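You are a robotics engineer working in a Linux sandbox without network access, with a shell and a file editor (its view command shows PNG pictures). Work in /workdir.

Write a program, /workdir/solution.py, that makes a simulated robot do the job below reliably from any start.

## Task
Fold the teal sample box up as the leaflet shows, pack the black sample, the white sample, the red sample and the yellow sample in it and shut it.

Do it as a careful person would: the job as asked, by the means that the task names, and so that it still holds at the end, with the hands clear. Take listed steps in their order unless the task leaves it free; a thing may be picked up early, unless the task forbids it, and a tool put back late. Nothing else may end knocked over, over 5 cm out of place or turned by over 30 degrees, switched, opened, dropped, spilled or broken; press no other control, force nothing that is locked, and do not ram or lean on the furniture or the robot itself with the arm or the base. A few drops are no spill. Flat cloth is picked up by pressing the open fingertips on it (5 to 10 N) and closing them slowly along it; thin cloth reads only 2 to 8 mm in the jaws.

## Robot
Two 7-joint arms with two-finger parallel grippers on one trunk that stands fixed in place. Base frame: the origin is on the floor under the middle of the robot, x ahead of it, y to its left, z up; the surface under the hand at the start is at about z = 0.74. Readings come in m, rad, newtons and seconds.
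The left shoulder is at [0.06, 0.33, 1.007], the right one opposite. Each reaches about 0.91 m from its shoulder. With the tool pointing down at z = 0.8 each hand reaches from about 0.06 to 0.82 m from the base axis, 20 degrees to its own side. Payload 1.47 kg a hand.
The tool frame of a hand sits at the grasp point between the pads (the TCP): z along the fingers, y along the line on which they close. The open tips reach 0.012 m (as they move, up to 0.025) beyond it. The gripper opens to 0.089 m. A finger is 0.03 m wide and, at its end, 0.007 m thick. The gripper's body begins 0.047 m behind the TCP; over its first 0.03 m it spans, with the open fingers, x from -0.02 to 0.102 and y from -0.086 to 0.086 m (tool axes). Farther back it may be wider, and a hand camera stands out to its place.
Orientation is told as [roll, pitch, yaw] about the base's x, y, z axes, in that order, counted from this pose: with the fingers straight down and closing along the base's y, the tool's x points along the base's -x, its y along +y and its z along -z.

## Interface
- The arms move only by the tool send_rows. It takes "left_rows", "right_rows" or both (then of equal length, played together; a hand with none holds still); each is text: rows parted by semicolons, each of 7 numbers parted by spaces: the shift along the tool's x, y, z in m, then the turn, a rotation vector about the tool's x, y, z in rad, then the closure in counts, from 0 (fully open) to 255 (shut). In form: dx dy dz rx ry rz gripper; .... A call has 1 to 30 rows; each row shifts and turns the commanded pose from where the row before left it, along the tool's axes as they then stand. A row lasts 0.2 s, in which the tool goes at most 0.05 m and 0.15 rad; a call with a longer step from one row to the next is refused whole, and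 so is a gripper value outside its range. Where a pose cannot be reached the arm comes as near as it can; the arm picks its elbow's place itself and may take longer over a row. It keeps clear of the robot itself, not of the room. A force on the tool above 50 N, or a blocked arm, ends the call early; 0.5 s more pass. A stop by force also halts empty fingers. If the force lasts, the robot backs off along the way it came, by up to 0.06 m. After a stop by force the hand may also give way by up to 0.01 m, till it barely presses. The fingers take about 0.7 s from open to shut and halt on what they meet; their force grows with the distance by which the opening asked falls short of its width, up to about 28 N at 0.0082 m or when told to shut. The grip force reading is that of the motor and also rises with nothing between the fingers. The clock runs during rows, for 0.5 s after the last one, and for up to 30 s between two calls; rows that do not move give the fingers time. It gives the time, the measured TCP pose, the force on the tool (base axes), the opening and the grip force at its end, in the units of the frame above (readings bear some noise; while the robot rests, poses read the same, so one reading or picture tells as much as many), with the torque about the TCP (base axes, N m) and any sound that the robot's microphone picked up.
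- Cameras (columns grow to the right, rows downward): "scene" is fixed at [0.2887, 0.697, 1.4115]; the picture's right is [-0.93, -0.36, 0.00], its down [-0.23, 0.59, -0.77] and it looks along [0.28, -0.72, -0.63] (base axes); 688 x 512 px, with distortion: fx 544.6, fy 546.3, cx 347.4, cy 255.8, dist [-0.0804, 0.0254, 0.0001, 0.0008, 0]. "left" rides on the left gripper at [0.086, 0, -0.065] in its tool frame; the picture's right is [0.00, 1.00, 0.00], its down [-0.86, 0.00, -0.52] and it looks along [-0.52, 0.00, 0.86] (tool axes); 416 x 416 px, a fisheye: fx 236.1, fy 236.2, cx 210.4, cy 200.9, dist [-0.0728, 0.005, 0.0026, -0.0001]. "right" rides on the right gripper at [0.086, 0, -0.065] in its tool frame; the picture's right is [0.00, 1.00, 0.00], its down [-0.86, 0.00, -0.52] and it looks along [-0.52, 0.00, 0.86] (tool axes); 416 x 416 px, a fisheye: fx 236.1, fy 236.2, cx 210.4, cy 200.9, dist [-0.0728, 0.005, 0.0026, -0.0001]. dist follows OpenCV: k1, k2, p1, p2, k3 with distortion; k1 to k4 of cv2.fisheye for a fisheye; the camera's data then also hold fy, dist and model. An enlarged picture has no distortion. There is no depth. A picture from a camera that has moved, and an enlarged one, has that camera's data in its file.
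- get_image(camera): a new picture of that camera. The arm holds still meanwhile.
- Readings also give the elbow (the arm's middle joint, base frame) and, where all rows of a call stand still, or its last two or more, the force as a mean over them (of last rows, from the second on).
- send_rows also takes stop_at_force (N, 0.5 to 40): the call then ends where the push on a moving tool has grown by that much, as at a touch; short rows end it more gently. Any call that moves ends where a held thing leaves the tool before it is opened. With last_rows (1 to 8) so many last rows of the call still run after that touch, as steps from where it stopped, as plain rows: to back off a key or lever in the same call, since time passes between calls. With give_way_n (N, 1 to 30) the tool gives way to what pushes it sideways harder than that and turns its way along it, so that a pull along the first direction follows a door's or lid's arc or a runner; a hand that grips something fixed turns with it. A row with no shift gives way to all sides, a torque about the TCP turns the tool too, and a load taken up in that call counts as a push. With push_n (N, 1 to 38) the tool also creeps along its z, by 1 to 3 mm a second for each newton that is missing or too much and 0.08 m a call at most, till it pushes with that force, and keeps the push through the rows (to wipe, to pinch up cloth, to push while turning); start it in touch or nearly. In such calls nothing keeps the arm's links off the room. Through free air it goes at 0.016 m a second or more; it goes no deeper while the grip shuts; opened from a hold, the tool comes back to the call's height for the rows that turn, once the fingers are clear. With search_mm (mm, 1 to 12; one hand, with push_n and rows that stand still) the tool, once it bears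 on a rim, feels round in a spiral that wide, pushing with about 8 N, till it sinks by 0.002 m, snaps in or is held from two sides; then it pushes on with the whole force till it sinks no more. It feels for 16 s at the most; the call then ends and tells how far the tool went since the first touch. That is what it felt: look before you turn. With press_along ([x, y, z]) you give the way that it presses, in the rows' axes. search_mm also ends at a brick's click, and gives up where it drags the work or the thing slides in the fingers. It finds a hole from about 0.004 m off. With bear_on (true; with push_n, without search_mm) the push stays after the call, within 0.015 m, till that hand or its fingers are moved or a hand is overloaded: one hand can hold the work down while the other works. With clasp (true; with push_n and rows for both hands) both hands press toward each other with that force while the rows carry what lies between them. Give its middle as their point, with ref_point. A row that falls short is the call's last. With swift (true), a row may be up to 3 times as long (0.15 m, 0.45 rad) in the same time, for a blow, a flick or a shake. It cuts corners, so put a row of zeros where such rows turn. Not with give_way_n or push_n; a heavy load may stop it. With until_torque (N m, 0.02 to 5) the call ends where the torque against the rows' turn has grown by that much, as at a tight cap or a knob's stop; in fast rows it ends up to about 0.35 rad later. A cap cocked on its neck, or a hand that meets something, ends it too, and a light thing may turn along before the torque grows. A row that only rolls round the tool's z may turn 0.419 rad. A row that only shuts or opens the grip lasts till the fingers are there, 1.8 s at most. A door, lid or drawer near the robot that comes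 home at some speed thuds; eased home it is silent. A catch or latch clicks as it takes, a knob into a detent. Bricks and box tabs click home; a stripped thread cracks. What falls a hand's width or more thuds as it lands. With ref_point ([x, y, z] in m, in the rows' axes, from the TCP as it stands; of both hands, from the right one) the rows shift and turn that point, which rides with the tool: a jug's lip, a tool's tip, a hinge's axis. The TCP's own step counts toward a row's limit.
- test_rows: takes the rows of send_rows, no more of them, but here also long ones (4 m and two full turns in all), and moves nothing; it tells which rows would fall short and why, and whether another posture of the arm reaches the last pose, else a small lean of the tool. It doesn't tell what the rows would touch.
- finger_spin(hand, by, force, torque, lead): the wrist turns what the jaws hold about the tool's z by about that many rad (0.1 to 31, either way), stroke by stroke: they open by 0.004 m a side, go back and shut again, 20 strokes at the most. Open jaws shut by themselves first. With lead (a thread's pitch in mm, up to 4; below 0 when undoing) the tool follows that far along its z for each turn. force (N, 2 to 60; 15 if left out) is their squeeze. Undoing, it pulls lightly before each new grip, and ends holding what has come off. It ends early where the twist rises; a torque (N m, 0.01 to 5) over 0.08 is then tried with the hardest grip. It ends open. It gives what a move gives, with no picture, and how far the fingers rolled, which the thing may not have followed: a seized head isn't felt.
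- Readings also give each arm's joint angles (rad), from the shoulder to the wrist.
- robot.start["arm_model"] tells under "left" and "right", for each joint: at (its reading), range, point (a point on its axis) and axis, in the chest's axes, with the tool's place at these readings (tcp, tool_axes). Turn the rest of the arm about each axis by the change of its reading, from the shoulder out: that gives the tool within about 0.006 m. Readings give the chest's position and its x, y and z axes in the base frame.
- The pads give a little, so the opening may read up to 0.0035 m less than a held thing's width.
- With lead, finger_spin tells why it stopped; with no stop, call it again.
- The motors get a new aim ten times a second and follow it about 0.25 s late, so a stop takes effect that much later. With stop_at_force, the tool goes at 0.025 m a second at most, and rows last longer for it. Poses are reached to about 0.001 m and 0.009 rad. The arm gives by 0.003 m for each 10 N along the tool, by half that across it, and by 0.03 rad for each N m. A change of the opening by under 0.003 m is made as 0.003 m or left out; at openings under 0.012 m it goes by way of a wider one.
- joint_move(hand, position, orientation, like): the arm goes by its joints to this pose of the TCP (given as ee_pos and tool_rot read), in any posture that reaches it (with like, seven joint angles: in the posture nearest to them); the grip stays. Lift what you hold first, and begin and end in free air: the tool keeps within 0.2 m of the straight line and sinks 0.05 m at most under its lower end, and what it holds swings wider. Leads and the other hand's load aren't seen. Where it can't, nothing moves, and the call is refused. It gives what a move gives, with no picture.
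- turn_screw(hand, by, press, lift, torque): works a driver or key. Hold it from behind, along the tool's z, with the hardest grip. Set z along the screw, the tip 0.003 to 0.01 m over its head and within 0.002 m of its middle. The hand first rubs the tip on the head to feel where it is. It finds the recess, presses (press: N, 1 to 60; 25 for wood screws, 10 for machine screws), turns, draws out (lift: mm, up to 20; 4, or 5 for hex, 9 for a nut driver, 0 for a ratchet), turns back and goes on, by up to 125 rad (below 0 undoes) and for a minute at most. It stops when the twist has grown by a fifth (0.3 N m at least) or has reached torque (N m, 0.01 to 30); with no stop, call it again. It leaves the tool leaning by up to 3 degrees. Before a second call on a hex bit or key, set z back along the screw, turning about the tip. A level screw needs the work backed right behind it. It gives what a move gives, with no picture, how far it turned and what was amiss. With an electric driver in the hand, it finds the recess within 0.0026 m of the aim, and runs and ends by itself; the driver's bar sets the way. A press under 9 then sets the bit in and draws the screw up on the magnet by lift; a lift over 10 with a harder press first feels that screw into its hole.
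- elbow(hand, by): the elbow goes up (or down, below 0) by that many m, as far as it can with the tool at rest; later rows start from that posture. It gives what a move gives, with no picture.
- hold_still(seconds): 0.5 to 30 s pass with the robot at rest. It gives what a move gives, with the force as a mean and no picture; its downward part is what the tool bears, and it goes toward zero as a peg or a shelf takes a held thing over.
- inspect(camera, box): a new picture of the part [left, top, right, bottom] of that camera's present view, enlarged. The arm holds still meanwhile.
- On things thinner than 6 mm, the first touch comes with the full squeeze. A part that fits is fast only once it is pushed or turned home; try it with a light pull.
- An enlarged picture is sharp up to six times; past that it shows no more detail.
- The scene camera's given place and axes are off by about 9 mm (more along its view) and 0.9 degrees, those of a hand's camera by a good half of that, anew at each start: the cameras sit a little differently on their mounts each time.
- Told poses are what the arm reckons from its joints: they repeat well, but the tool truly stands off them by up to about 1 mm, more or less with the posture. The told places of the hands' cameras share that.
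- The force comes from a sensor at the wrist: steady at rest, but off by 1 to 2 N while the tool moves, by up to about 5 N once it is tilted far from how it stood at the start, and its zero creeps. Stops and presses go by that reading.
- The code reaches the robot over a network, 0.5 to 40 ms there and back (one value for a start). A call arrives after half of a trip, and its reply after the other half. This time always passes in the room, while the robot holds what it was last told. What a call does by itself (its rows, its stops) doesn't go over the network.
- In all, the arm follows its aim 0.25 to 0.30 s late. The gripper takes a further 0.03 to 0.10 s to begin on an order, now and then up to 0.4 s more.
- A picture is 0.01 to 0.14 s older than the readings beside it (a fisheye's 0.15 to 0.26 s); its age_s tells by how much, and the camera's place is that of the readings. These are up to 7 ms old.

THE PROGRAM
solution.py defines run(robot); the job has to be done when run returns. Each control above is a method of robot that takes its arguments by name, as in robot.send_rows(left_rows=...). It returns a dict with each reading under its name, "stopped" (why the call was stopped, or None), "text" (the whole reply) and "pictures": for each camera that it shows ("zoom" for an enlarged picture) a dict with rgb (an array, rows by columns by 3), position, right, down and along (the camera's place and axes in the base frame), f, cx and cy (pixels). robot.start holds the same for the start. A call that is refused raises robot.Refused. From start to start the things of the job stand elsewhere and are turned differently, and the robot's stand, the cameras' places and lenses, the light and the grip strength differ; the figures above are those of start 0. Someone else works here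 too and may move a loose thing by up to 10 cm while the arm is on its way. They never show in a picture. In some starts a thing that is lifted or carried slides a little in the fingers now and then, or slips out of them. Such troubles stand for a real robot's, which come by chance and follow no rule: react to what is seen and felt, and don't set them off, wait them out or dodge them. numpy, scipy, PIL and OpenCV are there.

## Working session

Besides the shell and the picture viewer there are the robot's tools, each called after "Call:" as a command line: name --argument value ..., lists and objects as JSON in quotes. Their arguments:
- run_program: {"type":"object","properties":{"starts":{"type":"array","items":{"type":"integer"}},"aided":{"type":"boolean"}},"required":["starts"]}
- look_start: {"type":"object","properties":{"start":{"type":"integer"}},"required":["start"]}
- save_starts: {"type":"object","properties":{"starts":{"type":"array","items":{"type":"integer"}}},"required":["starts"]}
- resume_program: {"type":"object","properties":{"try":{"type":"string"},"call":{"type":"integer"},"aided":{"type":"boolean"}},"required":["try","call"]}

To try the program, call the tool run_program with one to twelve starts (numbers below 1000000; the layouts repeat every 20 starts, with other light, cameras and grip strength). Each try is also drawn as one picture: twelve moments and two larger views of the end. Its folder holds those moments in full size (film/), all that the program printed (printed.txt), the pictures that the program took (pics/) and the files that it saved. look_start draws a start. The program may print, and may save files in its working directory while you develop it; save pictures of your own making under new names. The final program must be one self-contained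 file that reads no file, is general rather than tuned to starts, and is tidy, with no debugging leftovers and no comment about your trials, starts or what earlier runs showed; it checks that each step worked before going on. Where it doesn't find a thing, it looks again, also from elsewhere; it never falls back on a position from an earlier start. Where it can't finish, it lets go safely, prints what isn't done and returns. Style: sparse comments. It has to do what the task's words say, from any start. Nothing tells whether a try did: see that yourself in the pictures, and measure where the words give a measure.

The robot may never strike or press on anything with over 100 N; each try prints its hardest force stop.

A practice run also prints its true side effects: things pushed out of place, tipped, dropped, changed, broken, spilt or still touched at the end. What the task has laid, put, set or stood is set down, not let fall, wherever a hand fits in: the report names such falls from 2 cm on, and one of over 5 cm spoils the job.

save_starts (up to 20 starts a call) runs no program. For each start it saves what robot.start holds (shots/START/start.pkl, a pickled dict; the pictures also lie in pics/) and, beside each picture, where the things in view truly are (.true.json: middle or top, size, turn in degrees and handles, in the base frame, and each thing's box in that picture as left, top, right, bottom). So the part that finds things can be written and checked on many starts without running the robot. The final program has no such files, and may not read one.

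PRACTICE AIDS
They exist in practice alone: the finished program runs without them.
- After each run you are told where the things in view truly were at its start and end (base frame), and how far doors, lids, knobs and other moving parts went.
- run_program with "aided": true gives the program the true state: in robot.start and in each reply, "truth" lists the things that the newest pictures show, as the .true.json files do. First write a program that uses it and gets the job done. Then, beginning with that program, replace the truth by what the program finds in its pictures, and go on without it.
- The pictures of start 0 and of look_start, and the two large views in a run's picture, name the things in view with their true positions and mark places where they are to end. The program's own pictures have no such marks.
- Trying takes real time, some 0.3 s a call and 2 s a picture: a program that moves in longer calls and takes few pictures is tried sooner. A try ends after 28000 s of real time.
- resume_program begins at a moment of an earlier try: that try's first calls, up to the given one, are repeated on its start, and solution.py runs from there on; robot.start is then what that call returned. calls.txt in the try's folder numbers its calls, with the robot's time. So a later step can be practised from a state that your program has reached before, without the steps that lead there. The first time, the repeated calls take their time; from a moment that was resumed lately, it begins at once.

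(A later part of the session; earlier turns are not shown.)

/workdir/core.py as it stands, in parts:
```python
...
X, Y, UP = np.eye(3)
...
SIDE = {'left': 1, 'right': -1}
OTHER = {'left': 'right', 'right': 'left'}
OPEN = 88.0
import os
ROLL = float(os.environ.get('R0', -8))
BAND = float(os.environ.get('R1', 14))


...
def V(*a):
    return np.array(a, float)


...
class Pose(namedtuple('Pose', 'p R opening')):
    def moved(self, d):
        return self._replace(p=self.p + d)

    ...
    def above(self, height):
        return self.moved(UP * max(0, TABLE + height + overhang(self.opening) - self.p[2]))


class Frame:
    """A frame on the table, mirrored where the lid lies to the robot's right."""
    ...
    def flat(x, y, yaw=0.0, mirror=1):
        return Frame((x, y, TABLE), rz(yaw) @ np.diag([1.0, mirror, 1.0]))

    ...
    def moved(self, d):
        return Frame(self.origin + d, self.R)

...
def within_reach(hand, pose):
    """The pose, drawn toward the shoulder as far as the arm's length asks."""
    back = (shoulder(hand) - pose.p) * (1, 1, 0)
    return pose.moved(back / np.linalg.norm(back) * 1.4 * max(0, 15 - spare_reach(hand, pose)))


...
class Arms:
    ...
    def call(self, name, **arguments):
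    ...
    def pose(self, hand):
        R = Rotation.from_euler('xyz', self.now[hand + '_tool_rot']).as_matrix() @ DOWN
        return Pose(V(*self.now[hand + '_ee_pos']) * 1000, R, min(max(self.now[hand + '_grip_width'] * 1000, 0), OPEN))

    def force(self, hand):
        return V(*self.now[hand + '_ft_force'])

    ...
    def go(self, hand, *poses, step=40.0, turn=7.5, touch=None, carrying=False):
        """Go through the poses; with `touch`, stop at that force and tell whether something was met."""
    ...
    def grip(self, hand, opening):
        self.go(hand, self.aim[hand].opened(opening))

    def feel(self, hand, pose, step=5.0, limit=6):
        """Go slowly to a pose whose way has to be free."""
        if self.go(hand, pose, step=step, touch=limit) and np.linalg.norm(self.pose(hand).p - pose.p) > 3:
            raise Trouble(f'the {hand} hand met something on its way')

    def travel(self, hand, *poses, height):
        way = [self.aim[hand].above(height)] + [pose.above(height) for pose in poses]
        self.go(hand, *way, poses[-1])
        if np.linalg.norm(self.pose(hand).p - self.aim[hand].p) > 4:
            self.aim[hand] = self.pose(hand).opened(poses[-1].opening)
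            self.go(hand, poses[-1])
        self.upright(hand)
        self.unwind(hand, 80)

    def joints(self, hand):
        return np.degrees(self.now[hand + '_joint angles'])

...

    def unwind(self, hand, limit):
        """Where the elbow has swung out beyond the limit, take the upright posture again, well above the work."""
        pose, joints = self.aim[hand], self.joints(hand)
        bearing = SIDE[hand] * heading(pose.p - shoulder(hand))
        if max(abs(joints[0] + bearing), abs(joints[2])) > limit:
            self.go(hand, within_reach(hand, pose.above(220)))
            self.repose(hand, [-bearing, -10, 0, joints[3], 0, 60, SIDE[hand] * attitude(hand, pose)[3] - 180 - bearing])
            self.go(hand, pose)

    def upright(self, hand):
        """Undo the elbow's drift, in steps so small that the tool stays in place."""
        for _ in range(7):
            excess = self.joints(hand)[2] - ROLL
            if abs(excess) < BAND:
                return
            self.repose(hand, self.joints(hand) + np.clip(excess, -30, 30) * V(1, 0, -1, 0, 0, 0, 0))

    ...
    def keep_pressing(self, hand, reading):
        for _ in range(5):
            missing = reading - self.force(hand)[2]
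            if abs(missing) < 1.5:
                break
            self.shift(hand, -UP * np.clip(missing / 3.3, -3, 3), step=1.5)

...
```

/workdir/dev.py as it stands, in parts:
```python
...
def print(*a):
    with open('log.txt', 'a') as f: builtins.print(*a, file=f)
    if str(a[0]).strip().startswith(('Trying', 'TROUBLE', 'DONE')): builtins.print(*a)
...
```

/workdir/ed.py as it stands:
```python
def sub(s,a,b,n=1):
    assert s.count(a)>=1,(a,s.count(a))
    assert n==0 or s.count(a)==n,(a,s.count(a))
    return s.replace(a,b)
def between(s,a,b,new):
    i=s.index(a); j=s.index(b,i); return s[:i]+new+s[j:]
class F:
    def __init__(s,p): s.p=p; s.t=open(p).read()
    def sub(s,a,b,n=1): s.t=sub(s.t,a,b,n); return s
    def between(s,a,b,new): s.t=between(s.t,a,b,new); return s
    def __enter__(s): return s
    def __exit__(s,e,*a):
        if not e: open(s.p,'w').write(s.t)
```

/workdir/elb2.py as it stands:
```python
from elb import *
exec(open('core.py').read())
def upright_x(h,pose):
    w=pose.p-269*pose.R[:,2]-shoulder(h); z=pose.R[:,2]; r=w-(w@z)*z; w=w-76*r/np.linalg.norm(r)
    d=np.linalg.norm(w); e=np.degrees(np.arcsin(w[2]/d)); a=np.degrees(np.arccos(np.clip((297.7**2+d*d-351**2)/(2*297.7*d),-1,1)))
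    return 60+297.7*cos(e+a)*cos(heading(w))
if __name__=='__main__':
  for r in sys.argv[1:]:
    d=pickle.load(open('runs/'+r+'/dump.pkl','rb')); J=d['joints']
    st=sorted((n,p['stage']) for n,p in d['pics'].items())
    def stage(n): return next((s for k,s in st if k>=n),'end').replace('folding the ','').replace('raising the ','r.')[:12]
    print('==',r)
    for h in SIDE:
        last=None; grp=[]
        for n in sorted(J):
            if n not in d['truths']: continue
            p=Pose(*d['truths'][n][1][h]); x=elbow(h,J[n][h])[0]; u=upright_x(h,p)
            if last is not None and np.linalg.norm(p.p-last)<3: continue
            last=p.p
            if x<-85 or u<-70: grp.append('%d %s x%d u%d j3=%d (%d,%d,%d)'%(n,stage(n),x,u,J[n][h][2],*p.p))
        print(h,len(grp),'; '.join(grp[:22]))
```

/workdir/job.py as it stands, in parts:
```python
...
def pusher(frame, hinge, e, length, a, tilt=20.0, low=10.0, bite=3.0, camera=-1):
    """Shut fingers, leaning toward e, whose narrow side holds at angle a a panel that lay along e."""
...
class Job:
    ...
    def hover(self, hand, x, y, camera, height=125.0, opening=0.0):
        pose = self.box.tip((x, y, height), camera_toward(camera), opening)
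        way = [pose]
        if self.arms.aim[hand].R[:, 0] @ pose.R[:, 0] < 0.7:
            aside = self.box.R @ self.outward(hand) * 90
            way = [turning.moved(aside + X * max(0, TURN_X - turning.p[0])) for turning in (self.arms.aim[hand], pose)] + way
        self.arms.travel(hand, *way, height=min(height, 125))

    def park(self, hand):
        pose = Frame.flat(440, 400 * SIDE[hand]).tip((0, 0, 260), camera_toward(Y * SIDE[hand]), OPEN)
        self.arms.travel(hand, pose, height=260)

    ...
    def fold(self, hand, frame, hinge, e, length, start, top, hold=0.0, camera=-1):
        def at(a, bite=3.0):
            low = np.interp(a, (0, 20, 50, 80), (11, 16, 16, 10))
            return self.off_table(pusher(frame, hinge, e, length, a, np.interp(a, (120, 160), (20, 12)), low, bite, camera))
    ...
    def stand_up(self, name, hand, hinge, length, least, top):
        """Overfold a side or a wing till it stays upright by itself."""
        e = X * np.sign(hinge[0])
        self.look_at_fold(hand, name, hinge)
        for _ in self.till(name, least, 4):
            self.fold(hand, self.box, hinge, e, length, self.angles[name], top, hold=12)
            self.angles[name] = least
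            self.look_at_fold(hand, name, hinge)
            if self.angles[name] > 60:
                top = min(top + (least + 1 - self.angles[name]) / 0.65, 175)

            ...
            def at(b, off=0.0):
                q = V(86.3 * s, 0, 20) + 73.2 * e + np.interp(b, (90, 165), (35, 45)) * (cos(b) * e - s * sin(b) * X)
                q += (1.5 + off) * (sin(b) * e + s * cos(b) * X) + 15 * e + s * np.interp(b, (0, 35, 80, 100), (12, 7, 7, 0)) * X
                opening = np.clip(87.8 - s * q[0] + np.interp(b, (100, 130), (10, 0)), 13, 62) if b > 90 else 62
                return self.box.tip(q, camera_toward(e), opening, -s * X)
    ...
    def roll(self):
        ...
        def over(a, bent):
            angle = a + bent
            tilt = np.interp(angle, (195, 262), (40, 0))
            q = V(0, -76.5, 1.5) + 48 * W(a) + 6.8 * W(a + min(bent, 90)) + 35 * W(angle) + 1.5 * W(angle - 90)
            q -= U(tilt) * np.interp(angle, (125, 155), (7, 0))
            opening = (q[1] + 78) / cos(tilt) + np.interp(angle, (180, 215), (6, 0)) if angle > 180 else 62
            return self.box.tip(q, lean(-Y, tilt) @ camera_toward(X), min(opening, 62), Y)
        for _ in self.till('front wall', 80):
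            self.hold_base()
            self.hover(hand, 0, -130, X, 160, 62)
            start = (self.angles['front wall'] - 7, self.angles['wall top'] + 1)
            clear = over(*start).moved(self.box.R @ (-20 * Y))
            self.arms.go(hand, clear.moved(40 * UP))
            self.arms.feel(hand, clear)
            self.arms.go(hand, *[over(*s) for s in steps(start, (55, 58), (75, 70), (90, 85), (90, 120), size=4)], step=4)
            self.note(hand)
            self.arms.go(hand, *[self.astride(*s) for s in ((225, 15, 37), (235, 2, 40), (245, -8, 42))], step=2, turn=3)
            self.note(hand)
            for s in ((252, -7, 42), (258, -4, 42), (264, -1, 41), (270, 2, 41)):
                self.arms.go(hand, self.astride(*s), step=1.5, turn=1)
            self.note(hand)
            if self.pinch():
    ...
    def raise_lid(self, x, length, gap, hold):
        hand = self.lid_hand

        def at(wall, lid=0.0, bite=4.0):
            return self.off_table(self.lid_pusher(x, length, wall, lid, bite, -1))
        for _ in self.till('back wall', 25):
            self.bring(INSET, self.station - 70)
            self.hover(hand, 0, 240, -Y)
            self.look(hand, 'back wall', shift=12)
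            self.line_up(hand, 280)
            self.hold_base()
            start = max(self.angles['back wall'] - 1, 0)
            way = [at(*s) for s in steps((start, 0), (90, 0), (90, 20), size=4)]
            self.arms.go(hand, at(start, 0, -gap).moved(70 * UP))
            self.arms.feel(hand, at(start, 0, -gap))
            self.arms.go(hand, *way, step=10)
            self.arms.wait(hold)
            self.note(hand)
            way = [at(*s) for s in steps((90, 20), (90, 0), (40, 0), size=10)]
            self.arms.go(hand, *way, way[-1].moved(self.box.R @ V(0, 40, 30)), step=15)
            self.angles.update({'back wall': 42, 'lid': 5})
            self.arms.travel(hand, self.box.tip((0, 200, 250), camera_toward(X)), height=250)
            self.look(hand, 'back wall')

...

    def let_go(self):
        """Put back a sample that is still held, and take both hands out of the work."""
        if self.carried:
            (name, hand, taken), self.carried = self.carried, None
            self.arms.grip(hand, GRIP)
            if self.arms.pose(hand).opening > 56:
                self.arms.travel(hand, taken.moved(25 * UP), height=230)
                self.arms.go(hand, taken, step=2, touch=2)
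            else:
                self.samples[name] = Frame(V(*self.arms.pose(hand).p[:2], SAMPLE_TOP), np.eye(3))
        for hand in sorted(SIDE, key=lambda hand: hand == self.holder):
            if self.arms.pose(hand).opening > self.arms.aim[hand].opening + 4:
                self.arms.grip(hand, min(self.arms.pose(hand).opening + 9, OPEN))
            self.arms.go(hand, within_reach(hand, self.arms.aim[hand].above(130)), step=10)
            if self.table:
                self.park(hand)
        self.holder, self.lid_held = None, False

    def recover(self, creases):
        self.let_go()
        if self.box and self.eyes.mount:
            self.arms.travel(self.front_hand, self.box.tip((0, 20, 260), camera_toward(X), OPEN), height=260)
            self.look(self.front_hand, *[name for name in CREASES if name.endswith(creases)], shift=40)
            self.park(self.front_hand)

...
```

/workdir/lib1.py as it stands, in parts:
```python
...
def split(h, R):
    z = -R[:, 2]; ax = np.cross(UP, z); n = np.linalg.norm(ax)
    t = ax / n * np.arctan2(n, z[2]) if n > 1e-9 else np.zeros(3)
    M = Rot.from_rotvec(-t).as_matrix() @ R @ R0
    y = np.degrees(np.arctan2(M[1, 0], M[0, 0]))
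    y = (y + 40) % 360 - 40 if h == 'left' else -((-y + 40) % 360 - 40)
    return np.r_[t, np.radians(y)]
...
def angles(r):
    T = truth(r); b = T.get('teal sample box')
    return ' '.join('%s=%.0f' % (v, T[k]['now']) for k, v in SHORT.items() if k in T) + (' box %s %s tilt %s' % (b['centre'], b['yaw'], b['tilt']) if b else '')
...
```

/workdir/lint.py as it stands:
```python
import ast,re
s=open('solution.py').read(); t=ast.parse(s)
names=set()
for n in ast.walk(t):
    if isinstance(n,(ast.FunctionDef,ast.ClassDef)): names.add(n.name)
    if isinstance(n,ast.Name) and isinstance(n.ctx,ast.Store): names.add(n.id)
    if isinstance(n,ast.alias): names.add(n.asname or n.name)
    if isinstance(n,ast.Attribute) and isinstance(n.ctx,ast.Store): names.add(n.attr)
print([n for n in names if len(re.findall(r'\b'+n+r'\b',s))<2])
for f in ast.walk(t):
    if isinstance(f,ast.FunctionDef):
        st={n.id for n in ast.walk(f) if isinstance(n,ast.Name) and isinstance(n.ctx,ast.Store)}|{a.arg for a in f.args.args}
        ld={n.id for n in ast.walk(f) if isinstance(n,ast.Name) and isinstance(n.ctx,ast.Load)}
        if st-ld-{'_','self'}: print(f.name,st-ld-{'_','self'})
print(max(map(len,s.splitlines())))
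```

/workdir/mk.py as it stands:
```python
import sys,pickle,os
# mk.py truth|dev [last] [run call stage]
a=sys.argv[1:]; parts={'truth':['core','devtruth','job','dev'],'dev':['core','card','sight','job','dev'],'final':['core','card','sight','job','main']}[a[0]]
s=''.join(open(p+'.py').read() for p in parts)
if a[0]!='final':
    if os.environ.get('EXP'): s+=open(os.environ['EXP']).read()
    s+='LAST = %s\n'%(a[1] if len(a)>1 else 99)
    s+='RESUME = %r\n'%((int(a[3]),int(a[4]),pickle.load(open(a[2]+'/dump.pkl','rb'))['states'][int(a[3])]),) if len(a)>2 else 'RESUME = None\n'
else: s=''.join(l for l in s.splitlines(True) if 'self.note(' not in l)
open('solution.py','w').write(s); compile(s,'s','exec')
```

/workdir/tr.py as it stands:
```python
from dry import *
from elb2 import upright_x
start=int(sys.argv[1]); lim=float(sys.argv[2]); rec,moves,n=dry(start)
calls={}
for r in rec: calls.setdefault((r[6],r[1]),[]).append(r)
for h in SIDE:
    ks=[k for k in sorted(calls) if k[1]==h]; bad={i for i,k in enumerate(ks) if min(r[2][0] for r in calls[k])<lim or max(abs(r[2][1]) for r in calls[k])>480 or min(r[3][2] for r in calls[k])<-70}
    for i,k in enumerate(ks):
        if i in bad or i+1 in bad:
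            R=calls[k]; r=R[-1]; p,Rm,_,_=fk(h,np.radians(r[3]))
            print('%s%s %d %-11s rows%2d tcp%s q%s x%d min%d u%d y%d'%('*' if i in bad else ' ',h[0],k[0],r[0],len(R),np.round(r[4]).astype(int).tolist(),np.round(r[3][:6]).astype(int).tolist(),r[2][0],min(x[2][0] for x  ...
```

```bash
cd /workdir; python3 - <<'E'
from ed import *
with F('core.py') as f:
    f.sub("        self.upright(hand)\n        self.unwind(hand, 80)\n","        self.unwind(hand)\n        self.upright(hand)\n")
    f.sub("def unwind(self, hand, limit):","def unwind(self, hand):")
    f.sub("> limit:\n            self.go(hand, within","> 80:\n            self.go(hand, within")
    f.sub("def upright(self, hand):","def upright(self, hand, roll=0.0):")
    f.sub("[2] - ROLL","[2] - roll")
    f.sub("ROLL = float(os.environ.get('R0', -8))\nBAND = float(os.environ.get('R1', 14))\n","E = lambda n, v: float(os.environ.get(n, v))\nBAND = E('B', 12)\n")
with F('job.py') as f:
    f.sub("""            self.fold(hand, self.box, hinge, e, length, self.angles[name], top, hold=12)
""","""            self.arms.upright(hand, E('N', -15) if e[0] < 0 else 0)
            self.fold(hand, self.box, hinge, e, length, self.angles[name], top, hold=12)
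""")
    f.sub("""            clear = over(*start).moved(self.box.R @ (-20 * Y))
""","""            clear = over(*start).moved(self.box.R @ (-20 * Y))
            self.arms.upright(hand, E('R', 20))
""")
    f.sub("""            self.arms.go(hand, at(start, 0, -gap).moved(70 * UP))
""","""            self.arms.upright(hand, E('L', 20))
            self.arms.go(hand, at(start, 0, -gap).moved(70 * UP))
""")
E
python3 dry.py; R=35 L=35 N=-25 python3 dry.py 0 2 7 8 11 12
```

```text
in265 l wings |  0 e350 n351 jm36 dev3 | x-101 | y440 l wings | j3 77 l wings, -54 r r.front wal | miss0 | l r.back wall:-101 l wings:-97 l r.lid:-101
in294 l r.back wall |  1 e400 n345 jm34 dev2 | x-49 | y394 l wings | j3 56 l wings, -28 r r.front wal | miss0 | 
in266 l wings |  2 e350 n345 jm34 dev2 | x-102 | y440 l wings | j3 77 l wings, -53 r r.front wal | miss0 | l r.back wall:-102 l wings:-98 l r.lid:-102
in294 l r.back wall |  3 e400 n352 jm38 dev2 | x-50 | y441 r laying the  | j3 136 r laying the , -28 r r.front wal | miss0 | 
in294 l r.back wall |  4 e400 n348 jm34 dev2 | x-49 | y395 r sides | j3 55 l wings, -28 r r.front wal | miss0 | 
in268 l wings |  5 e400 n345 jm31 dev2 | x-54 | y395 l wings | j3 91 l wings, -30 r r.front wal | miss0 | 
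in266 r wings |  6 e350 n352 jm35 dev2 | x-102 | y440 r wings | j3 77 r wings, -54 l r.front wal | miss0 | r r.back wall:-102 r wings:-97 r r.lid:-102
in292 l r.back wall |  7 e400 n343 jm32 dev2 | x-50 | y396 l wings | j3 53 l wings, -37 r laying the  | miss0 | 
in287 r sides |  8 e400 n344 jm30 dev4 | x-90 | y437 r sides | j3 69 r sides, -34 l r.back wall | miss0 | r front ears:-90
in294 r r.back wall |  9 e400 n349 jm33 dev2 | x-49 | y394 l sides | j3 55 r wings, -28 l r.front wal | miss0 | 
in266 r sides | 10 e350 n352 jm36 dev2 | x-96 | y448 r sides | j3 73 r sides, -58 r r.front wal | miss0 | l r.back wall:-96 l r.lid:-94
in247 l r.back wall | 11 e300 n415 jm42 dev3 | x-148 | y449 l r.lid | j3 76 l wings, -55 l r.back wall | miss0 | r r.front wal:-137 l r.back wall:-148 l flap:-113 l wings:-92 l r.lid:-138
in222 l shutting th | 12 e250 n441 jm45 dev4 | x-118 | y472 l r.lid | j3 71 r sides, -59 l r.back wall | miss0 | r r.front wal:-118 r creasing it:-104 l r.back wall:-110 l wings:-95 l r.lid:-90 l shutting th:-87
in292 l r.back wall | 13 e400 n352 jm35 dev2 | x-50 | y454 r laying the  | j3 134 r laying the , -30 r r.front wal | miss0 | 
in247 l r.back wall | 14 e300 n420 jm43 dev3 | x-148 | y449 l r.lid | j3 76 l wings, -56 l r.back wall | miss0 | r r.front wal:-137 l r.back wall:-148 l flap:-113 l wings:-92 l r.lid:-138
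in265 l wings | 15 e350 n352 jm36 dev2 | x-101 | y440 l wings | j3 77 l wings, -54 r r.front wal | miss0 | l r.back wall:-101 l wings:-97 l r.lid:-101
in247 l r.back wall | 16 e300 n418 jm46 dev4 | x-148 | y449 l r.lid | j3 76 l wings, -55 l r.back wall | miss0 | r r.front wal:-137 l r.back wall:-148 l flap:-113 l wings:-92 l r.lid:-138
in247 l r.back wall | 17 e300 n420 jm44 dev3 | x-148 | y449 l r.lid | j3 76 l wings, -56 l r.back wall | miss0 | r r.front wal:-137 l r.back wall:-148 l flap:-113 l wings:-92 l r.lid:-138
in292 l r.back wall | 18 e400 n348 jm34 dev2 | x-50 | y397 l pack black  | j3 54 l wings, -30 r r.front wal | miss0 | 
in265 l wings | 19 e350 n349 jm34 dev2 | x-101 | y440 l wings | j3 77 l wings, -54 r r.front wal | miss0 | l r.back wall:-101 l wings:-97 l r.lid:-101
in225 l r.back wall |  0 e350 n355 jm40 dev3 | x-104 | y470 l wings | j3 54 l r.back wall, -48 r r.front wal | miss0 | l r.back wall:-101 l wings:-97 l r.lid:-104
in224 l r.back wall |  2 e350 n349 jm38 dev3 | x-105 | y470 l wings | j3 54 l r.back wall, -46 r r.front wal | miss0 | l r.back wall:-102 l wings:-98 l r.lid:-105
in272 l r.lid |  7 e400 n347 jm36 dev2 | x-51 | y424 l wings | j3 54 l r.lid, -37 r laying the  | miss0 | 
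in285 l r.lid |  8 e400 n347 jm33 dev4 | x-89 | y446 r sides | j3 58 l r.lid, -34 l r.back wall | miss0 | r front ears:-89
in181 l r.back wall | 11 e300 n418 jm45 dev3 | x-153 | y463 l r.lid | j3 49 l r.back wall, -50 r laying the  | miss0 | r r.front wal:-137 l r.back wall:-153 l flap:-110 l r.lid:-146
in217 l r.back wall | 12 e250 n446 jm50 dev3 | x-122 | y486 l wings | j3 45 l shutting th, -44 l wings | miss0 | r r.front wal:-118 r creasing it:-104 l r.back wall:-122 l wings:-95 l r.lid:-107 l shutting th:-88
```

```bash
cd /workdir; python3 - <<'E'
from ed import *
with F('job.py') as f:
    f.sub("way[-1].moved(self.box.R @ V(0, 40, 30)), step=15)","way[-1].moved(self.box.R @ V(55, 40, 30)), step=15)")
E
L=15 python3 dry.py 0 2 7 8 11 12; L=15 python3 tr.py 11 -105; L=15 python3 tr.py 0 -85
```

```text
in265 l wings |  0 e350 n349 jm34 dev3 | x-97 | y440 l wings | j3 77 l wings, -54 r r.front wal | miss0 | l wings:-97
in266 l wings |  2 e350 n343 jm32 dev2 | x-98 | y440 l wings | j3 77 l wings, -53 r r.front wal | miss0 | l wings:-98
in311 l pack white  |  7 e400 n342 jm31 dev2 | x-44 | y400 l wings | j3 44 l wings, -37 r laying the  | miss0 | 
in287 r sides |  8 e400 n342 jm28 dev4 | x-90 | y437 r sides | j3 69 r sides, -34 l r.back wall | miss0 | r front ears:-90
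in283 r r.front wal | 11 e300 n414 jm41 dev3 | x-137 | y451 l r.back wall | j3 69 l wings, -76 l r.back wall | miss0 | r r.front wal:-137 l r.back wall:-87 l flap:-116
in225 l shutting th | 12 e250 n437 jm41 dev3 | x-118 | y506 l r.lid | j3 71 r sides, -103 l r.lid | miss0 | r r.front wal:-118 r creasing it:-104 l wings:-95 l shutting th:-88
 l 195 r.back wall rows 7 tcp[273, 226, 807] q[35, -28, -49, 176, 39, 39] x-6 min-30 u21 y424
*l 196 r.back wall rows14 tcp[273, 226, 737] q[66, 16, -69, 167, 85, 61] x145 min3 u132 y256
*l 197 r.back wall rows30 tcp[273, 119, 925] q[37, -48, -12, 171, 35, 43] x-79 min-84 u-117 y450
 l 220 flap        rows14 tcp[272, 207, 815] q[26, -34, -9, 178, 26, 34] x-46 min-46 u-82 y390
*l 221 flap        rows 6 tcp[328, 193, 889] q[16, -28, 12, 157, 7, 51] x-32 min-116 u-30 y345
 r 129 r.front wal rows17 tcp[267, -256, 832] q[17, -44, -18, 178, 10, 45] x-97 min-97 u-110 y393
*r 130 r.front wal rows 6 tcp[328, -210, 914] q[18, -32, 5, 155, 3, 57] x-47 min-137 u-49 y360
 l 217 wings       rows30 tcp[347, 232, 889] q[5, -28, 14, 156, 8, 51] x-33 min-33 u-33 y326
*l 218 wings       rows 4 tcp[267, 178, 889] q[16, -42, 21, 163, 17, 57] x-97 min-97 u-64 y354
```

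```bash
cd /workdir; python3 - <<'E'
from ed import *
with F('core.py') as f:
    f.sub("import os\nE = lambda n, v: float(os.environ.get(n, v))\nBAND = E('B', 12)\n","")
    f.sub("abs(excess) < BAND","abs(excess) < 12")
    f.between('        """Undo the elbow','        for _ in range(7)','        """Undo the elbow\'s drift by steps so small that the tool stays put; a roll of the upper arm above 0 turns it inward."""\n')
    f.sub("for _ in range(7):\n            excess","for _ in range(5):\n            excess")
    f.sub("Where the elbow has swung out beyond the limit, take","Where the elbow has swung far out, take")
with F('job.py') as f:
    f.sub("E('N', -15)","-15"); f.sub("E('R', 20)","20"); f.sub("E('L', 20)","20")
    f.between("        for hand in sorted(SIDE, key=lambda hand: hand == self.holder):","    def recover(",'''        last = self.holder or self.front_hand
        try:
            self.withdraw(OTHER[last])
        finally:
            self.withdraw(last)
            self.holder, self.lid_held = None, False

''')
    f.sub('''    def let_go(self):
''','''    def withdraw(self, hand):
        if self.arms.pose(hand).opening > self.arms.aim[hand].opening + 4:
            self.arms.grip(hand, min(self.arms.pose(hand).opening + 9, OPEN))
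        if hand != self.holder:
            self.arms.upright(hand)
        self.arms.go(hand, within_reach(hand, self.arms.aim[hand].above(130)), step=10)
        self.park(hand)

    def let_go(self):
''')
E
cat dev.py; cat runs/069_start207/calls.txt | sed -n 410,426p | cut -c1-150; cat runs/069_start207/printed.txt | tail
```

```text
import pickle, traceback, sys, builtins
def print(*a):
    with open('log.txt', 'a') as f: builtins.print(*a, file=f)
    if str(a[0]).strip().startswith(('Trying', 'TROUBLE', 'DONE')): builtins.print(*a)
def truth(r): return {t['name'].replace('teal sample box ', ''): t for t in r.get('truth') or []}
def true_name(k, m):
    n, f = ('left', 'right')[::m]
    return k.replace('near', n).replace('far', f).replace('wing', 'lid wing').replace('flap', 'lid flap')
def true_angles(r, B): T = truth(r); return {k: T[true_name(k, B.mirror)]['now'] for k in CREASES if true_name(k, B.mirror) in T}
def true_sample(t): return Frame(V(*t['centre']) * 1000 + 9 * UP, rz(t['yaw']))
def true_frame(r, old):
    T = truth(r); ys = []
    for k, off in (('left side', 90), ('right side', 90), ('front wall', 0), ('back wall', 0), ('lid', 0), ('lid flap', 0), ('wall top', 0), ('inner wall', 0)):
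        if k in T: ys.append(heading(T[k]['axis']) - off)
    b = T.get('teal sample box'); y0 = b['yaw'] if b else old.yaw + (180 if old.mirror < 0 else 0)
    if not ys: return old
    yaw = y0 + np.mean([wrap(y - y0, 180) for y in ys] + ([0] * 4 if b else []))
    os_ = [V(*b['centre'][:2])] if b else []
    for k, v in (('left side', (-86.3, 0)), ('right side', (86.3, 0)), ('front wall', (0, -76.5)), ('back wall', (0, 76.5))):
        if k in T: os_.append(V(*T[k]['pivot'][:2]) - rz(yaw)[:2, :2] @ V(*v) / 1000)
    if not os_: return old
    return Frame.flat(*np.mean(os_, 0) * 1000, wrap(yaw, 180), 1 if cos(yaw) > 0 else -1)
def short(k): return ''.join(w[0] for w in k.split()).upper()
def _note(s, *a): s.last = a
Eyes.note = _note
class Dev(Job):
    shown = {}
    def state(s):
        t = true_angles(s.arms.now, s.box); ch = {k: v for k, v in t.items() if abs(v - s.shown.get(k, 0)) > 1.5}; s.shown.update(ch)
        b = truth(s.arms.now).get('teal sample box', {})
        return ' '.join('%s=%.0f' % (short(k), v) for k, v in ch.items()) + (' tilt%d' % b['tilt'] if b.get('tilt') else '')
    def note(s, hand, *more): print('  *%d %s F%s w%.1f' % (N[0], s.state(), np.round(s.arms.force(hand)).astype(int), s.arms.pose(hand).opening), *more)
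    def look(s, hand, *free, **k):
        before = (s.box, dict(s.angles)); n0 = N[0] + 1
        try: Job.look(s, hand, *free, **k)
        finally:
            LOOKS.append(dict(n=n0, hand=hand, free=free, k=k, box=(before[0].origin, before[0].R), angles=before[1], stage=STAGE[0])); s.keep()
        T = true_frame(s.arms.now, s.box); t = true_angles(s.arms.now, s.box); e = T.local(s.box.origin)
        err = ' '.join('%s:%.0f(%+.0f)' % (short(f), s.angles[f], s.angles[f] - t[f] if f in t else 99) for f in free)
        print('  %d%s in%.0f y%.0f %.1f e(%.1f %.1f %.1f) s%.2f %s | %s' % (N[0], '' if N[0] == n0 else ' AGAIN', s.inset(0), s.table.local(s.box.origin)[1], s.box.yaw - s.table.yaw, e[0], e[1], s.box.yaw - T.yaw, s.eyes.last[0], err, s.state()))
    def recover(s, c):
        print('  RECOVER', N[0], [f.name for f in traceback.extract_tb(sys.exc_info()[2])][1:], s.state() if s.box else ''); Job.recover(s, c)
    def set_up(s):
        Job.set_up(s); print('  edge %.1f %.2f station %d' % (s.table.origin[0], s.table.yaw, s.station), {h[0]: np.round(m, 1).tolist() for h, m in s.eyes.mount.items()})
    def survey(s):
        v = Job.survey(s); T = {}
        for p in PICS.values(): T.update(truth(p))
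        print('  edge %.1f %.2f' % (s.table.origin[0], s.table.yaw), {k[0]: int(np.linalg.norm(f.origin - true_sample(T[k + ' sample']).origin)) for k, f in s.samples.items() if k + ' sample' in T}); return v
    def reach_for(s, name):
        old = s.samples[name]; n0 = N[0]; h = Job.reach_for(s, name); t = truth(s.arms.now).get(name + ' sample'); f = s.samples[name]
        if t: print('  %d (%d calls) moved %.0f e' % (N[0], N[0] - n0, np.linalg.norm(old.origin - f.origin)), np.round(f.origin - true_sample(t).origin, 1), round(wrap(f.yaw - t['yaw'], 180)), np.round(s.eyes.last[0], 1))
        return h
    def stow(s, hand, name):
        n0 = N[0]
        try: Job.stow(s, hand, name)
        finally:
            rel = []
            for n in range(n0 - 1, N[0] + 1):
                t = truth(dict(truth=TRUTHS[n][0])).get(name + ' sample') if n in TRUTHS else None
                if t: p = Pose(*TRUTHS[n][1][hand]); rel.append((n, (V(*t['centre']) * 1000 - p.p) @ p.R, t['tilt']))
            print('   held', ' '.join('%d:%s/%d' % (n, np.round(r).astype(int), a) for i, (n, r, a) in enumerate(rel) if i == 0 or 1.5 < np.linalg.norm(r - rel[i - 1][1]) and n < N[0] - 1))
    def keep(s):
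        if s.table: STATES[N[0]] = pickle.dumps(dict(box=(s.box.origin, s.box.R), table=(s.table.origin, s.table.R), station=s.station, holder=s.holder, lid_held=s.lid_held, unloaded=s.unloaded, angles=s.angles, samples={k: (v.origin, v.R) for k, v in s.samples.items()}, mount=getattr(s.eyes, 'mount', None), gains=s.eyes.gains, aim={h: tuple(p) for h, p in s.arms.aim.items()}))
N = [0]; JOINTS = {}; LOOKS = []; PICS = {}; STATES = {}; TRUTHS = {}; STAGE = ['']
def run(robot):
    job = Dev(robot); call = job.arms.call; first = 0
    def logged(name, **k):
        r = call(name, **k); N[0] += 1; JOINTS[N[0]] = {h: np.degrees(job.arms.now[h + '_joint angles']) for h in SIDE}
        if name == 'joint_move': print('  UNWIND', N[0], k['hand'][0], np.round(JOINTS.get(N[0] - 1, JOINTS[N[0]])[k['hand']][:5]).astype(int), np.round(JOINTS[N[0]][k['hand']][:5]).astype(int), round(np.linalg.norm(job.arms.pose(k['hand']).p - job.arms.aim[k['hand']].p), 1))
        if name == 'get_image': PICS[N[0]] = dict(cam=k['camera'], pic=r['pictures'][k['camera']], truth=r.get('truth'), poses={h: tuple(job.arms.pose(h)) for h in SIDE}, aim={h: tuple(job.arms.aim[h]) for h in SIDE}, stage=STAGE[0])
        if r.get('truth'): TRUTHS[N[0]] = (r['truth'], {h: tuple(job.arms.pose(h)) for h in SIDE}, {h: job.arms.force(h) for h in SIDE})
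        for l in r['text'].split('\n'):
            if name != 'get_image' and l.strip() and not l.startswith(('left_', 'right_', 'chest', 'time', 'left joints allow', 'right joints allow', 'stops so far')) and 'as much as was asked' not in l and 'left the tool' not in l: print('  NOTE[%d]' % N[0], l[:230])
        return r
    job.arms.call = logged
    if RESUME:
        N[0], first, st = RESUME; st = pickle.loads(st)
        job.box, job.table, job.angles = Frame(*st['box']), Frame(*st['table']), st['angles']; job.samples = {k: Frame(*v) for k, v in st['samples'].items()}
        job.lid_held = st.get('lid_held', first == 9); job.arms.clicks = 2 * (first > 5); job.locked = ROLLED * (first > 5); job.station = st.get('station', -60.0); job.holder = st.get('holder', 'right'); job.unloaded = st.get('unloaded', -3.0); job.lid_hand, job.front_hand = ('left', 'right')[::job.box.mirror]; job.arms.aim = {h: Pose(*p) for h, p in st['aim'].items()}
        job.eyes.gains = st.get('gains', {})
        if st['mount'] is not None: job.eyes.mount = st['mount']
    try:
        for i, (name, stage, cr) in enumerate(job.stages()):
            if not first <= i < LAST: continue
            print('[%d] %s @%d' % (i, name, N[0])); STAGE[0] = name
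            if job.box: job.keep()
            job.attempt(name, stage, cr)
        print('DONE', N[0])
    except Trouble as e: print('TROUBLE', N[0], e, [f.name for f in traceback.extract_tb(e.__traceback__)][1:], job.state() if job.box else '')
    finally:
        if job.box: job.keep()
        pickle.dump(dict(looks=LOOKS, pics=PICS, states=STATES, truths=TRUTHS, joints=JOINTS), open('dump.pkl', 'wb'))
410 811.1 s send_rows
411 816.7 s send_rows
412 817.6 s send_rows
413 818.4 s send_rows
414 830.9 s hold_still
415 834.8 s send_rows
416 836.6 s send_rows
417 836.6 s get_image
418 843.4 s send_rows
419 844.7 s send_rows
420 844.7 s get_image
421 846.6 s send_rows
422 847.6 s send_rows
423 851.7 s send_rows
424 853.8 s send_rows
Trying folding the wings again: the left hand cannot reach a pose.
Stopped: stopped in row 10 (left hand): the arm was blocked (upper arm on something outside); the commanded pose is now the measured one. Not done: folding the wings, raising the lid, packing the black sample, packing the white sample, packing the red sample, packing the yellow sample, shutting the lid.
```

```bash
cd /workdir; cat > probe.py <<'E'

def run(robot):
    job = Dev(robot); call = job.arms.call; A = job.arms
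    def J(h='left'): return np.round(A.joints(h)).astype(int), np.round(A.pose(h).p, 1), np.round(V(*A.now[h + '_elbow']) * 1000)
    def err(h): return np.round(A.pose(h).p - A.aim[h].p, 1), np.round(np.degrees(Rotation.from_matrix(A.pose(h).R @ A.aim[h].R.T).as_rotvec()), 2)
    def logged(name, **k):
        h = k.get('hand', 'left' if 'left_rows' in k else 'right')
        try: r = call(name, **k); N[0] += 1
        except Trouble as e: builtins.print('  refused', e); raise
        builtins.print(N[0], name[:5], h[0], 't%.1f' % A.now['time'], *J(h), 'w%.1f' % A.pose(h).opening, 'Fr', np.round(A.force('right')), [l[:230] for l in r['text'].split('\n') if name != 'get_image' and l.strip() and not l.startswith(('left_', 'right_', 'chest', 'time', 'left joints allow', 'right joints allow', 'stops so far')) and 'as much as was asked' not in l])
        return r
    A.call = logged
    builtins.print(*J(), *J('right'), A.force('right'))
    job.holder = 'right'
    job.withdraw('left'); builtins.print(*err('left'))
    B = Frame.flat(433.8, -128.6, 4.0); job.box = B
    job.hover('left', 110, 295, -X); builtins.print('far', *err('left'))
    job.hover('left', -110, 295, X); builtins.print('near', *err('left'))
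    A.upright('left', -15); builtins.print('bias', *err('left'))
    low = pusher(B, V(-82, 230, 1.5), -X, 41, 0, 20, 11, -14, -1)
    A.go('left', low.moved(45 * UP)); builtins.print(*err('left'))
    A.feel('left', low.moved(10 * UP)); builtins.print(*err('left'))
    job.let_go()
E
EXP=probe.py python3 mk.py dev
```

```text
(no output)
```

Call:
resume_program --try "069_start207" --call 422

```text
start 207: the program ran to its end; ended at 911 s after 28 calls; force stops 0; side effects: none; picture: runs/075_start207/film.png
truly, at the start (base frame, m): teal sample box middle [0.582, -0.102, 0.741], turned -1.0 degrees; black sample middle [0.731, 0.239, 0.761], turned -7.0 degrees; teal sample box inside top [0.582, -0.1, 0.743], turned -1.0 degrees; white sample middle [0.742, 0.334, 0.761], turned -7.0 degrees; red sample middle [0.716, -0.438, 0.761], turned 122.0 degrees; yellow sample middle [0.634, -0.489, 0.761], turned 122.0 degrees; teal sample box left lid wing middle [0.484, 0.098, 0.741], turned to 0.0 degrees (shut 90.0, open 0.0); teal sample box left back ear middle [0.473, -0.001, 0.741], turned to 0.0 degrees (shut 90.0, open 0.0); teal sample box lid middle [0.584, 0.094, 0.741], turned to 0.0 degrees (shut 90.0, open 0.0); teal sample box lid flap middle [0.585, 0.185, 0.741], turned to 0.0 degrees (shut 90.0, open 0.0); teal sample box back wall middle [0.583, -0.001, 0.741], turned to -0.0 degrees (shut 90.0, open 0.0); teal sample box left front ear middle [0.471, -0.203, 0.741], turned to -0.0 degrees (shut 90.0, open 0.0); teal sample box left side middle [0.472, -0.101, 0.741], turned to 0.0 degrees (shut 90.0, open 0.0); teal sample box right lid wing middle [0.685, 0.096, 0.741], turned to 0.0 degrees (shut 90.0, open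 0.0); teal sample box inner wall middle [0.581, -0.257, 0.741], turned to 0.0 degrees (shut 90.0, open 0.0); teal sample box wall top middle [0.581, -0.23, 0.741], turned to -0.0 degrees (shut 90.0, open 0.0)
truly, at the end (base frame, m): teal sample box middle [0.435, -0.13, 0.741], turned 4.0 degrees; black sample middle [0.731, 0.239, 0.761], turned -7.0 degrees; teal sample box inside top [0.434, -0.128, 0.743], turned 4.0 degrees; white sample middle [0.742, 0.334, 0.761], turned -7.0 degrees; red sample middle [0.716, -0.438, 0.761], turned 122.0 degrees; yellow sample middle [0.634, -0.489, 0.761], turned 122.0 degrees; teal sample box wall top middle [0.44, -0.203, 0.79], turned to 88.8 degrees (shut 90.0, open 0.0); teal sample box front wall middle [0.441, -0.206, 0.766], turned to 89.4 degrees (shut 90.0, open 0.0); teal sample box inner wall middle [0.44, -0.199, 0.766], turned to 90.3 degrees (shut 90.0, open 0.0); teal sample box right front ear middle [0.498, -0.198, 0.766], turned to 89.6 degrees (shut 90.0, open 0.0); teal sample box lid flap middle [0.413, 0.146, 0.785], turned to 49.6 degrees (shut 90.0, open 0.0); parts board middle [0.675, -0.464, 0.746], turned 122.0 degrees; teal sample box left side middle [0.348, -0.136, 0.766], turned to 89.4 degrees (shut 90.0, open 0.0); teal sample box right side middle [0.521, -0.123, 0.766], turned to 89.7 degrees (shut 90.0, open 0.0); teal sample box right lid wing middle [0.499, 0.072, 0.776], turned to 95.9 degrees (shut 90.0, open 0.0); parts board middle [0.737, 0.286, 0.746], turned -7.0 degrees
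truly, parts that move: teal sample box left lid wing turns from 90 (shut) to 0 (open) degrees: 0 at the start, 0 to 0 on the way, 0 at the end; teal sample box left back ear turns from 90 (shut) to 0 (open) degrees: 0 at the start, 0 to 86.8 on the way, 86.7 at the end; teal sample box lid turns from 90 (shut) to 0 (open) degrees: 0 at the start, 0 to 2.8 on the way, 2.8 at the end; teal sample box lid flap turns from 90 (shut) to 0 (open) degrees: 0 at the start, 0 to 49.6 on the way, 49.6 at the end; teal sample box back wall turns from 90 (shut) to 0 (open) degrees: -0 at the start, -0 to 5.9 on the way, 5.9 at the end; teal sample box left front ear turns from 90 (shut) to 0 (open) degrees: -0 at the start, -0 to -0 on the way, -0 at the end; teal sample box left side turns from 90 (shut) to 0 (open) degrees: 0 at the start, 0 to 89.5 on the way, 89.4 at the end; teal sample box right lid wing turns from 90 (shut) to 0 (open) degrees: 0 at the start, 0 to 96 on the way, 95.9 at the end
0. 0. 0.] [0. 0. 0.]
9 send_ l t868.3 [  22   -4  -21  129   -2   55 -100] [494.2 325.4 924.1] [  94.  337. 1303.] w24.5 Fr [-5. -5. 20.] []
10 send_ l t871.8 [  29    9  -11  119    2   52 -158] [523.5 173.  889.8] [ 150.  291. 1288.] w0.0 Fr [-5. -5. 20.] []
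far [ 0.5 -0.4  0.6] [0.28 0.08 0.07]
11 send_ l t878.4 [ 23 -25   1 154   0  50  28] [348.2 202.1 889.1] [  -8.  359. 1295.] w0.0 Fr [-5. -4. 20.] []
12 send_ l t879.5 [ 28 -28   7 157   4  51  36] [303.3 157.2 889.3] [ -26.  369. 1289.] w0.0 Fr [-5. -5. 20.] []
near [-0.2 -0.8  0.1] [ 0.24 -0.1   0.1 ]
13 joint l t880.5 [ 42 -28  -6 157  -4  51  43] [303.1 157.2 889. ] [  -6.  396. 1289.] w0.0 Fr [-5. -5. 20.] []
bias [0. 0. 0.] [0. 0. 0.]
14 send_ l t881.9 [ 25 -13  31 166 -37  18  94] [262.8  89.9 791.8] [  29.  315. 1303.] w0.0 Fr [-5. -4. 20.] []
[ 0.3 -0.1 -0.5] [ 0.38 -0.08  0.24]
15 send_ l t883.8 [ 13  -1  37 162 -67  17 118] [263.1  90.5 756.9] [  88.  291. 1301.] w0.0 Fr [-5. -5. 20.] []
[ 0.6  0.5 -0.4] [ 0.28 -0.09  0.03]
16 joint l t885.1 [ 13  -1  37 162 -67  17 119] [263.1  90.1 756.4] [  89.  291. 1301.] w0.0 Fr [-5. -5. 21.] []
17 joint l t886.5 [ 13  -1  37 162 -67  17 119] [263.7  89.9 756.1] [  90.  291. 1301.] w0.0 Fr [-5. -5. 20.] []
18 joint l t887.8 [ 13  -1  37 162 -67  17 119] [263.7  89.9 756.1] [  90.  291. 1301.] w0.0 Fr [-5. -5. 20.] []
19 joint l t889.1 [ 13  -1  37 162 -67  17 119] [263.7  89.9 756.1] [  90.  291. 1301.] w0.0 Fr [-5. -5. 20.] []
20 joint l t890.5 [ 13  -1  37 162 -67  17 119] [263.7  89.9 756.1] [  90.  291. 1301.] w0.0 Fr [-5. -5. 20.] []
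21 send_ l t893.8 [ 42 -34  18 163 -12  41  71] [263.6  89.5 894.1] [ -40.  399. 1279.] w0.0 Fr [-5. -5. 20.] []
22 send_ l t898.4 [ 10 -18 -17 127  -6  70  85] [ 440.5  399.9 1012.4] [  19.  353. 1301.] w88.0 Fr [-5. -4. 20.] []
23 joint l t899.5 [ -8 -17  -2 127  -1  70  80] [ 441.   399.8 1012.1] [  23.  327. 1302.] w88.0 Fr [-5. -4. 20.] []
24 send_ r t902.6 [-22  10  61 131  23  31  16] [420.5  20.8 885.5] [ 146. -315. 1292.] w0.0 Fr [ 0. -1. -0.] []
25 send_ r t908.2 [-62 -26  44 127  18  72  64] [ 438.4 -398.7 1006.9] [  48. -231. 1288.] w88.0 Fr [ 0. -0. -0.] []
26 send_ r t908.9 [-61 -26  43 127  18  73  64] [ 440.2 -399.7 1012.6] [  47. -231. 1287.] w88.0 Fr [ 0. -0. -0.] []
27 joint r t910.2 [-33 -19  20 128   7  70  74] [ 440.5 -399.6 1012.5] [  29. -288. 1300.] w88.0 Fr [ 1.  0. -0.] []
28 joint r t911.3 [-15 -18   5 128   1  70  79] [ 440.3 -399.5 1012.7] [  22. -315. 1302.] w88.0 Fr [ 0. -0. -0.] []
```

```bash
cd /workdir; head -12 runs/075_start207/printed.txt | cut -c1-330; python3 mk.py final; python3 lint.py; diff final_v3.py solution.py
```

```text
[ -6 -28  79 167  29  16  49] [262.6  87.9 790.8] [ -62.  265. 1271.] [ -6  30  44 134   8  11  20] [420.9  21.4 765.4] [ 242. -311. 1242.] [-5.6 -5.4 20.8]
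1 joint l t848.7 [ -2 -23  69 168  10  14  62] [262.7  88.2 790.4] [ -35.  278. 1284.] w0.0 Fr [-6. -6. 20.] []
2 joint l t849.8 [  2 -20  61 168  -6  14  73] [262.7  88.2 790.5] [ -16.  287. 1291.] w0.0 Fr [-6. -5. 20.] []
3 joint l t850.9 [ 12 -15  46 167 -27  15  88] [263.   88.2 789.9] [  12.  301. 1299.] w0.0 Fr [-6. -6. 21.] []
4 joint l t852.0 [ 26 -12  28 166 -41  18  97] [263.5  88.2 789.5] [  37.  314. 1303.] w0.0 Fr [-5. -5. 20.] []
5 joint l t853.2 [ 45 -10   8 165 -49  21 103] [263.9  88.2 788.8] [  55.  324. 1305.] w0.0 Fr [-5. -5. 20.] []
6 send_ l t855.9 [ 56 -32   3 162 -24  43  80] [262.9  88.3 894.4] [  -4.  420. 1283.] w0.0 Fr [-5. -5. 21.] []
7 send_ l t860.5 [ 29 -21 -34 127 -12  72  91] [ 440.4  400.3 1012.5] [  16.  388. 1296.] w88.0 Fr [-5. -5. 20.] []
8 joint l t861.8 [  2 -18 -11 127  -4  70  83] [ 440.7  400.4 1011.8] [  21.  342. 1302.] w88.0 Fr [-5. -5. 20.] []
[0. 0. 0.] [0. 0. 0.]
9 send_ l t868.3 [  22   -4  -21  129   -2   55 -100] [494.2 325.4 924.1] [  94.  337. 1303.] w24.5 Fr [-5. -5. 20.] []
10 send_ l t871.8 [  29    9  -11  119    2   52 -158] [523.5 173.  889.8] [ 150.  291. 1288.] w0.0 Fr [-5. -5. 20.] []
['run']
157
175c175
<         before = attitude(hand, last, np.degrees(self.now[hand + '_joint angles'][6]))
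---
>         before = attitude(hand, last, self.joints(hand)[6])
237c237
<     def travel(self, hand, *poses, height, swing=80):
---
>     def travel(self, hand, *poses, height):
243c243,244
<         self.unwind(hand, swing)
---
>         self.unwind(hand)
>         self.upright(hand)
245,247c246,257
<     def unwind(self, hand, limit):
<         """Where the elbow has swung out beyond the limit, take the upright posture again, well above the work."""
<         pose, joints = self.aim[hand], np.degrees(self.now[hand + '_joint angles'])
---
>     def joints(self, hand):
>         return np.degrees(self.now[hand + '_joint angles'])
> 
>     def repose(self, hand, like):
>         """Take the posture nearest to these joint angles, the tool ending where it is."""
>         with suppress(Trouble):
>             self.call('joint_move', hand=hand, position=self.now[hand + '_ee_pos'], orientation=self.now[hand + '_tool_rot'], like=np.radians(like).tolist())
>             self.aim[hand] = self.pose(hand).opened(self.aim[hand].opening)
> 
>     def unwind(self, hand):
>         """Where the elbow has swung far out, take the upright posture again, well above the work."""
>         pose, joints = self.aim[hand], self.joints(hand)
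249,250c259
<         if max(abs(joints[0] + bearing), abs(joints[2])) > limit:
<             like = np.radians([-bearing, -10, 0, joints[3], 0, 60, SIDE[hand] * attitude(hand, pose)[3] - 180 - bearing])
---
>         if max(abs(joints[0] + bearing), abs(joints[2])) > 80:
252,254c261
<             with suppress(Trouble):
<                 self.call('joint_move', hand=hand, position=self.now[hand + '_ee_pos'], orientation=self.now[hand + '_tool_rot'], like=like.tolist())
<                 self.aim[hand] = self.pose(hand).opened(pose.opening)
---
>             self.repose(hand, [-bearing, -10, 0, joints[3], 0, 60, SIDE[hand] * attitude(hand, pose)[3] - 180 - bearing])
256a264,271
>     def upright(self, hand, roll=0.0):
>         """Undo the elbow's drift by steps so small that the tool stays put; a roll of the upper arm above 0 turns it inward."""
>         for _ in range(5):
>             excess = self.joints(hand)[2] - roll
>             if abs(excess) < 12:
>                 return
>             self.repose(hand, self.joints(hand) + np.clip(excess, -30, 30) * V(1, 0, -1, 0, 0, 0, 0))
> 
721a737
> TURN_X = 400.0
809c825
<             way = [self.arms.aim[hand].moved(aside), pose.moved(aside), pose]
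---
>             way = [turning.moved(aside + X * max(0, TURN_X - turning.p[0])) for turning in (self.arms.aim[hand], pose)] + way
813,814c829,830
<         pose = Frame.flat(self.table.origin[0] + 40, 400 * SIDE[hand]).tip((0, 0, 260), camera_toward(Y * SIDE[hand]), OPEN)
<         self.arms.travel(hand, pose, height=260, swing=20)
---
>         pose = Frame.flat(440, 400 * SIDE[hand]).tip((0, 0, 260), camera_toward(Y * SIDE[hand]), OPEN)
>         self.arms.travel(hand, pose, height=260)
1028a1045
>             self.arms.upright(hand, -15 if e[0] < 0 else 0)
1142a1160
>             self.arms.upright(hand, 20)
1205a1224
>             self.arms.upright(hand, 20)
1211c1230
<             self.arms.go(hand, *way, way[-1].moved(self.box.R @ V(0, 40, 30)), step=15)
---
>             self.arms.go(hand, *way, way[-1].moved(self.box.R @ V(55, 40, 30)), step=15)
1414a1434,1441
>     def withdraw(self, hand):
>         if self.arms.pose(hand).opening > self.arms.aim[hand].opening + 4:
>             self.arms.grip(hand, min(self.arms.pose(hand).opening + 9, OPEN))
>         if hand != self.holder:
>             self.arms.upright(hand)
>         self.arms.go(hand, within_reach(hand, self.arms.aim[hand].above(130)), step=10)
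>         self.park(hand)
> 
1425,1431c1452,1457
<         for hand in sorted(SIDE, key=lambda hand: hand == self.holder):
<             if self.arms.pose(hand).opening > self.arms.aim[hand].opening + 4:
<                 self.arms.grip(hand, min(self.arms.pose(hand).opening + 9, OPEN))
<             self.arms.go(hand, within_reach(hand, self.arms.aim[hand].above(130)), step=10)
<             if self.table:
<                 self.park(hand)
<         self.holder, self.lid_held = None, False
---
>         last = self.holder or self.front_hand
>         try:
>             self.withdraw(OTHER[last])
>         finally:
>             self.withdraw(last)
>             self.holder, self.lid_held = None, False
```

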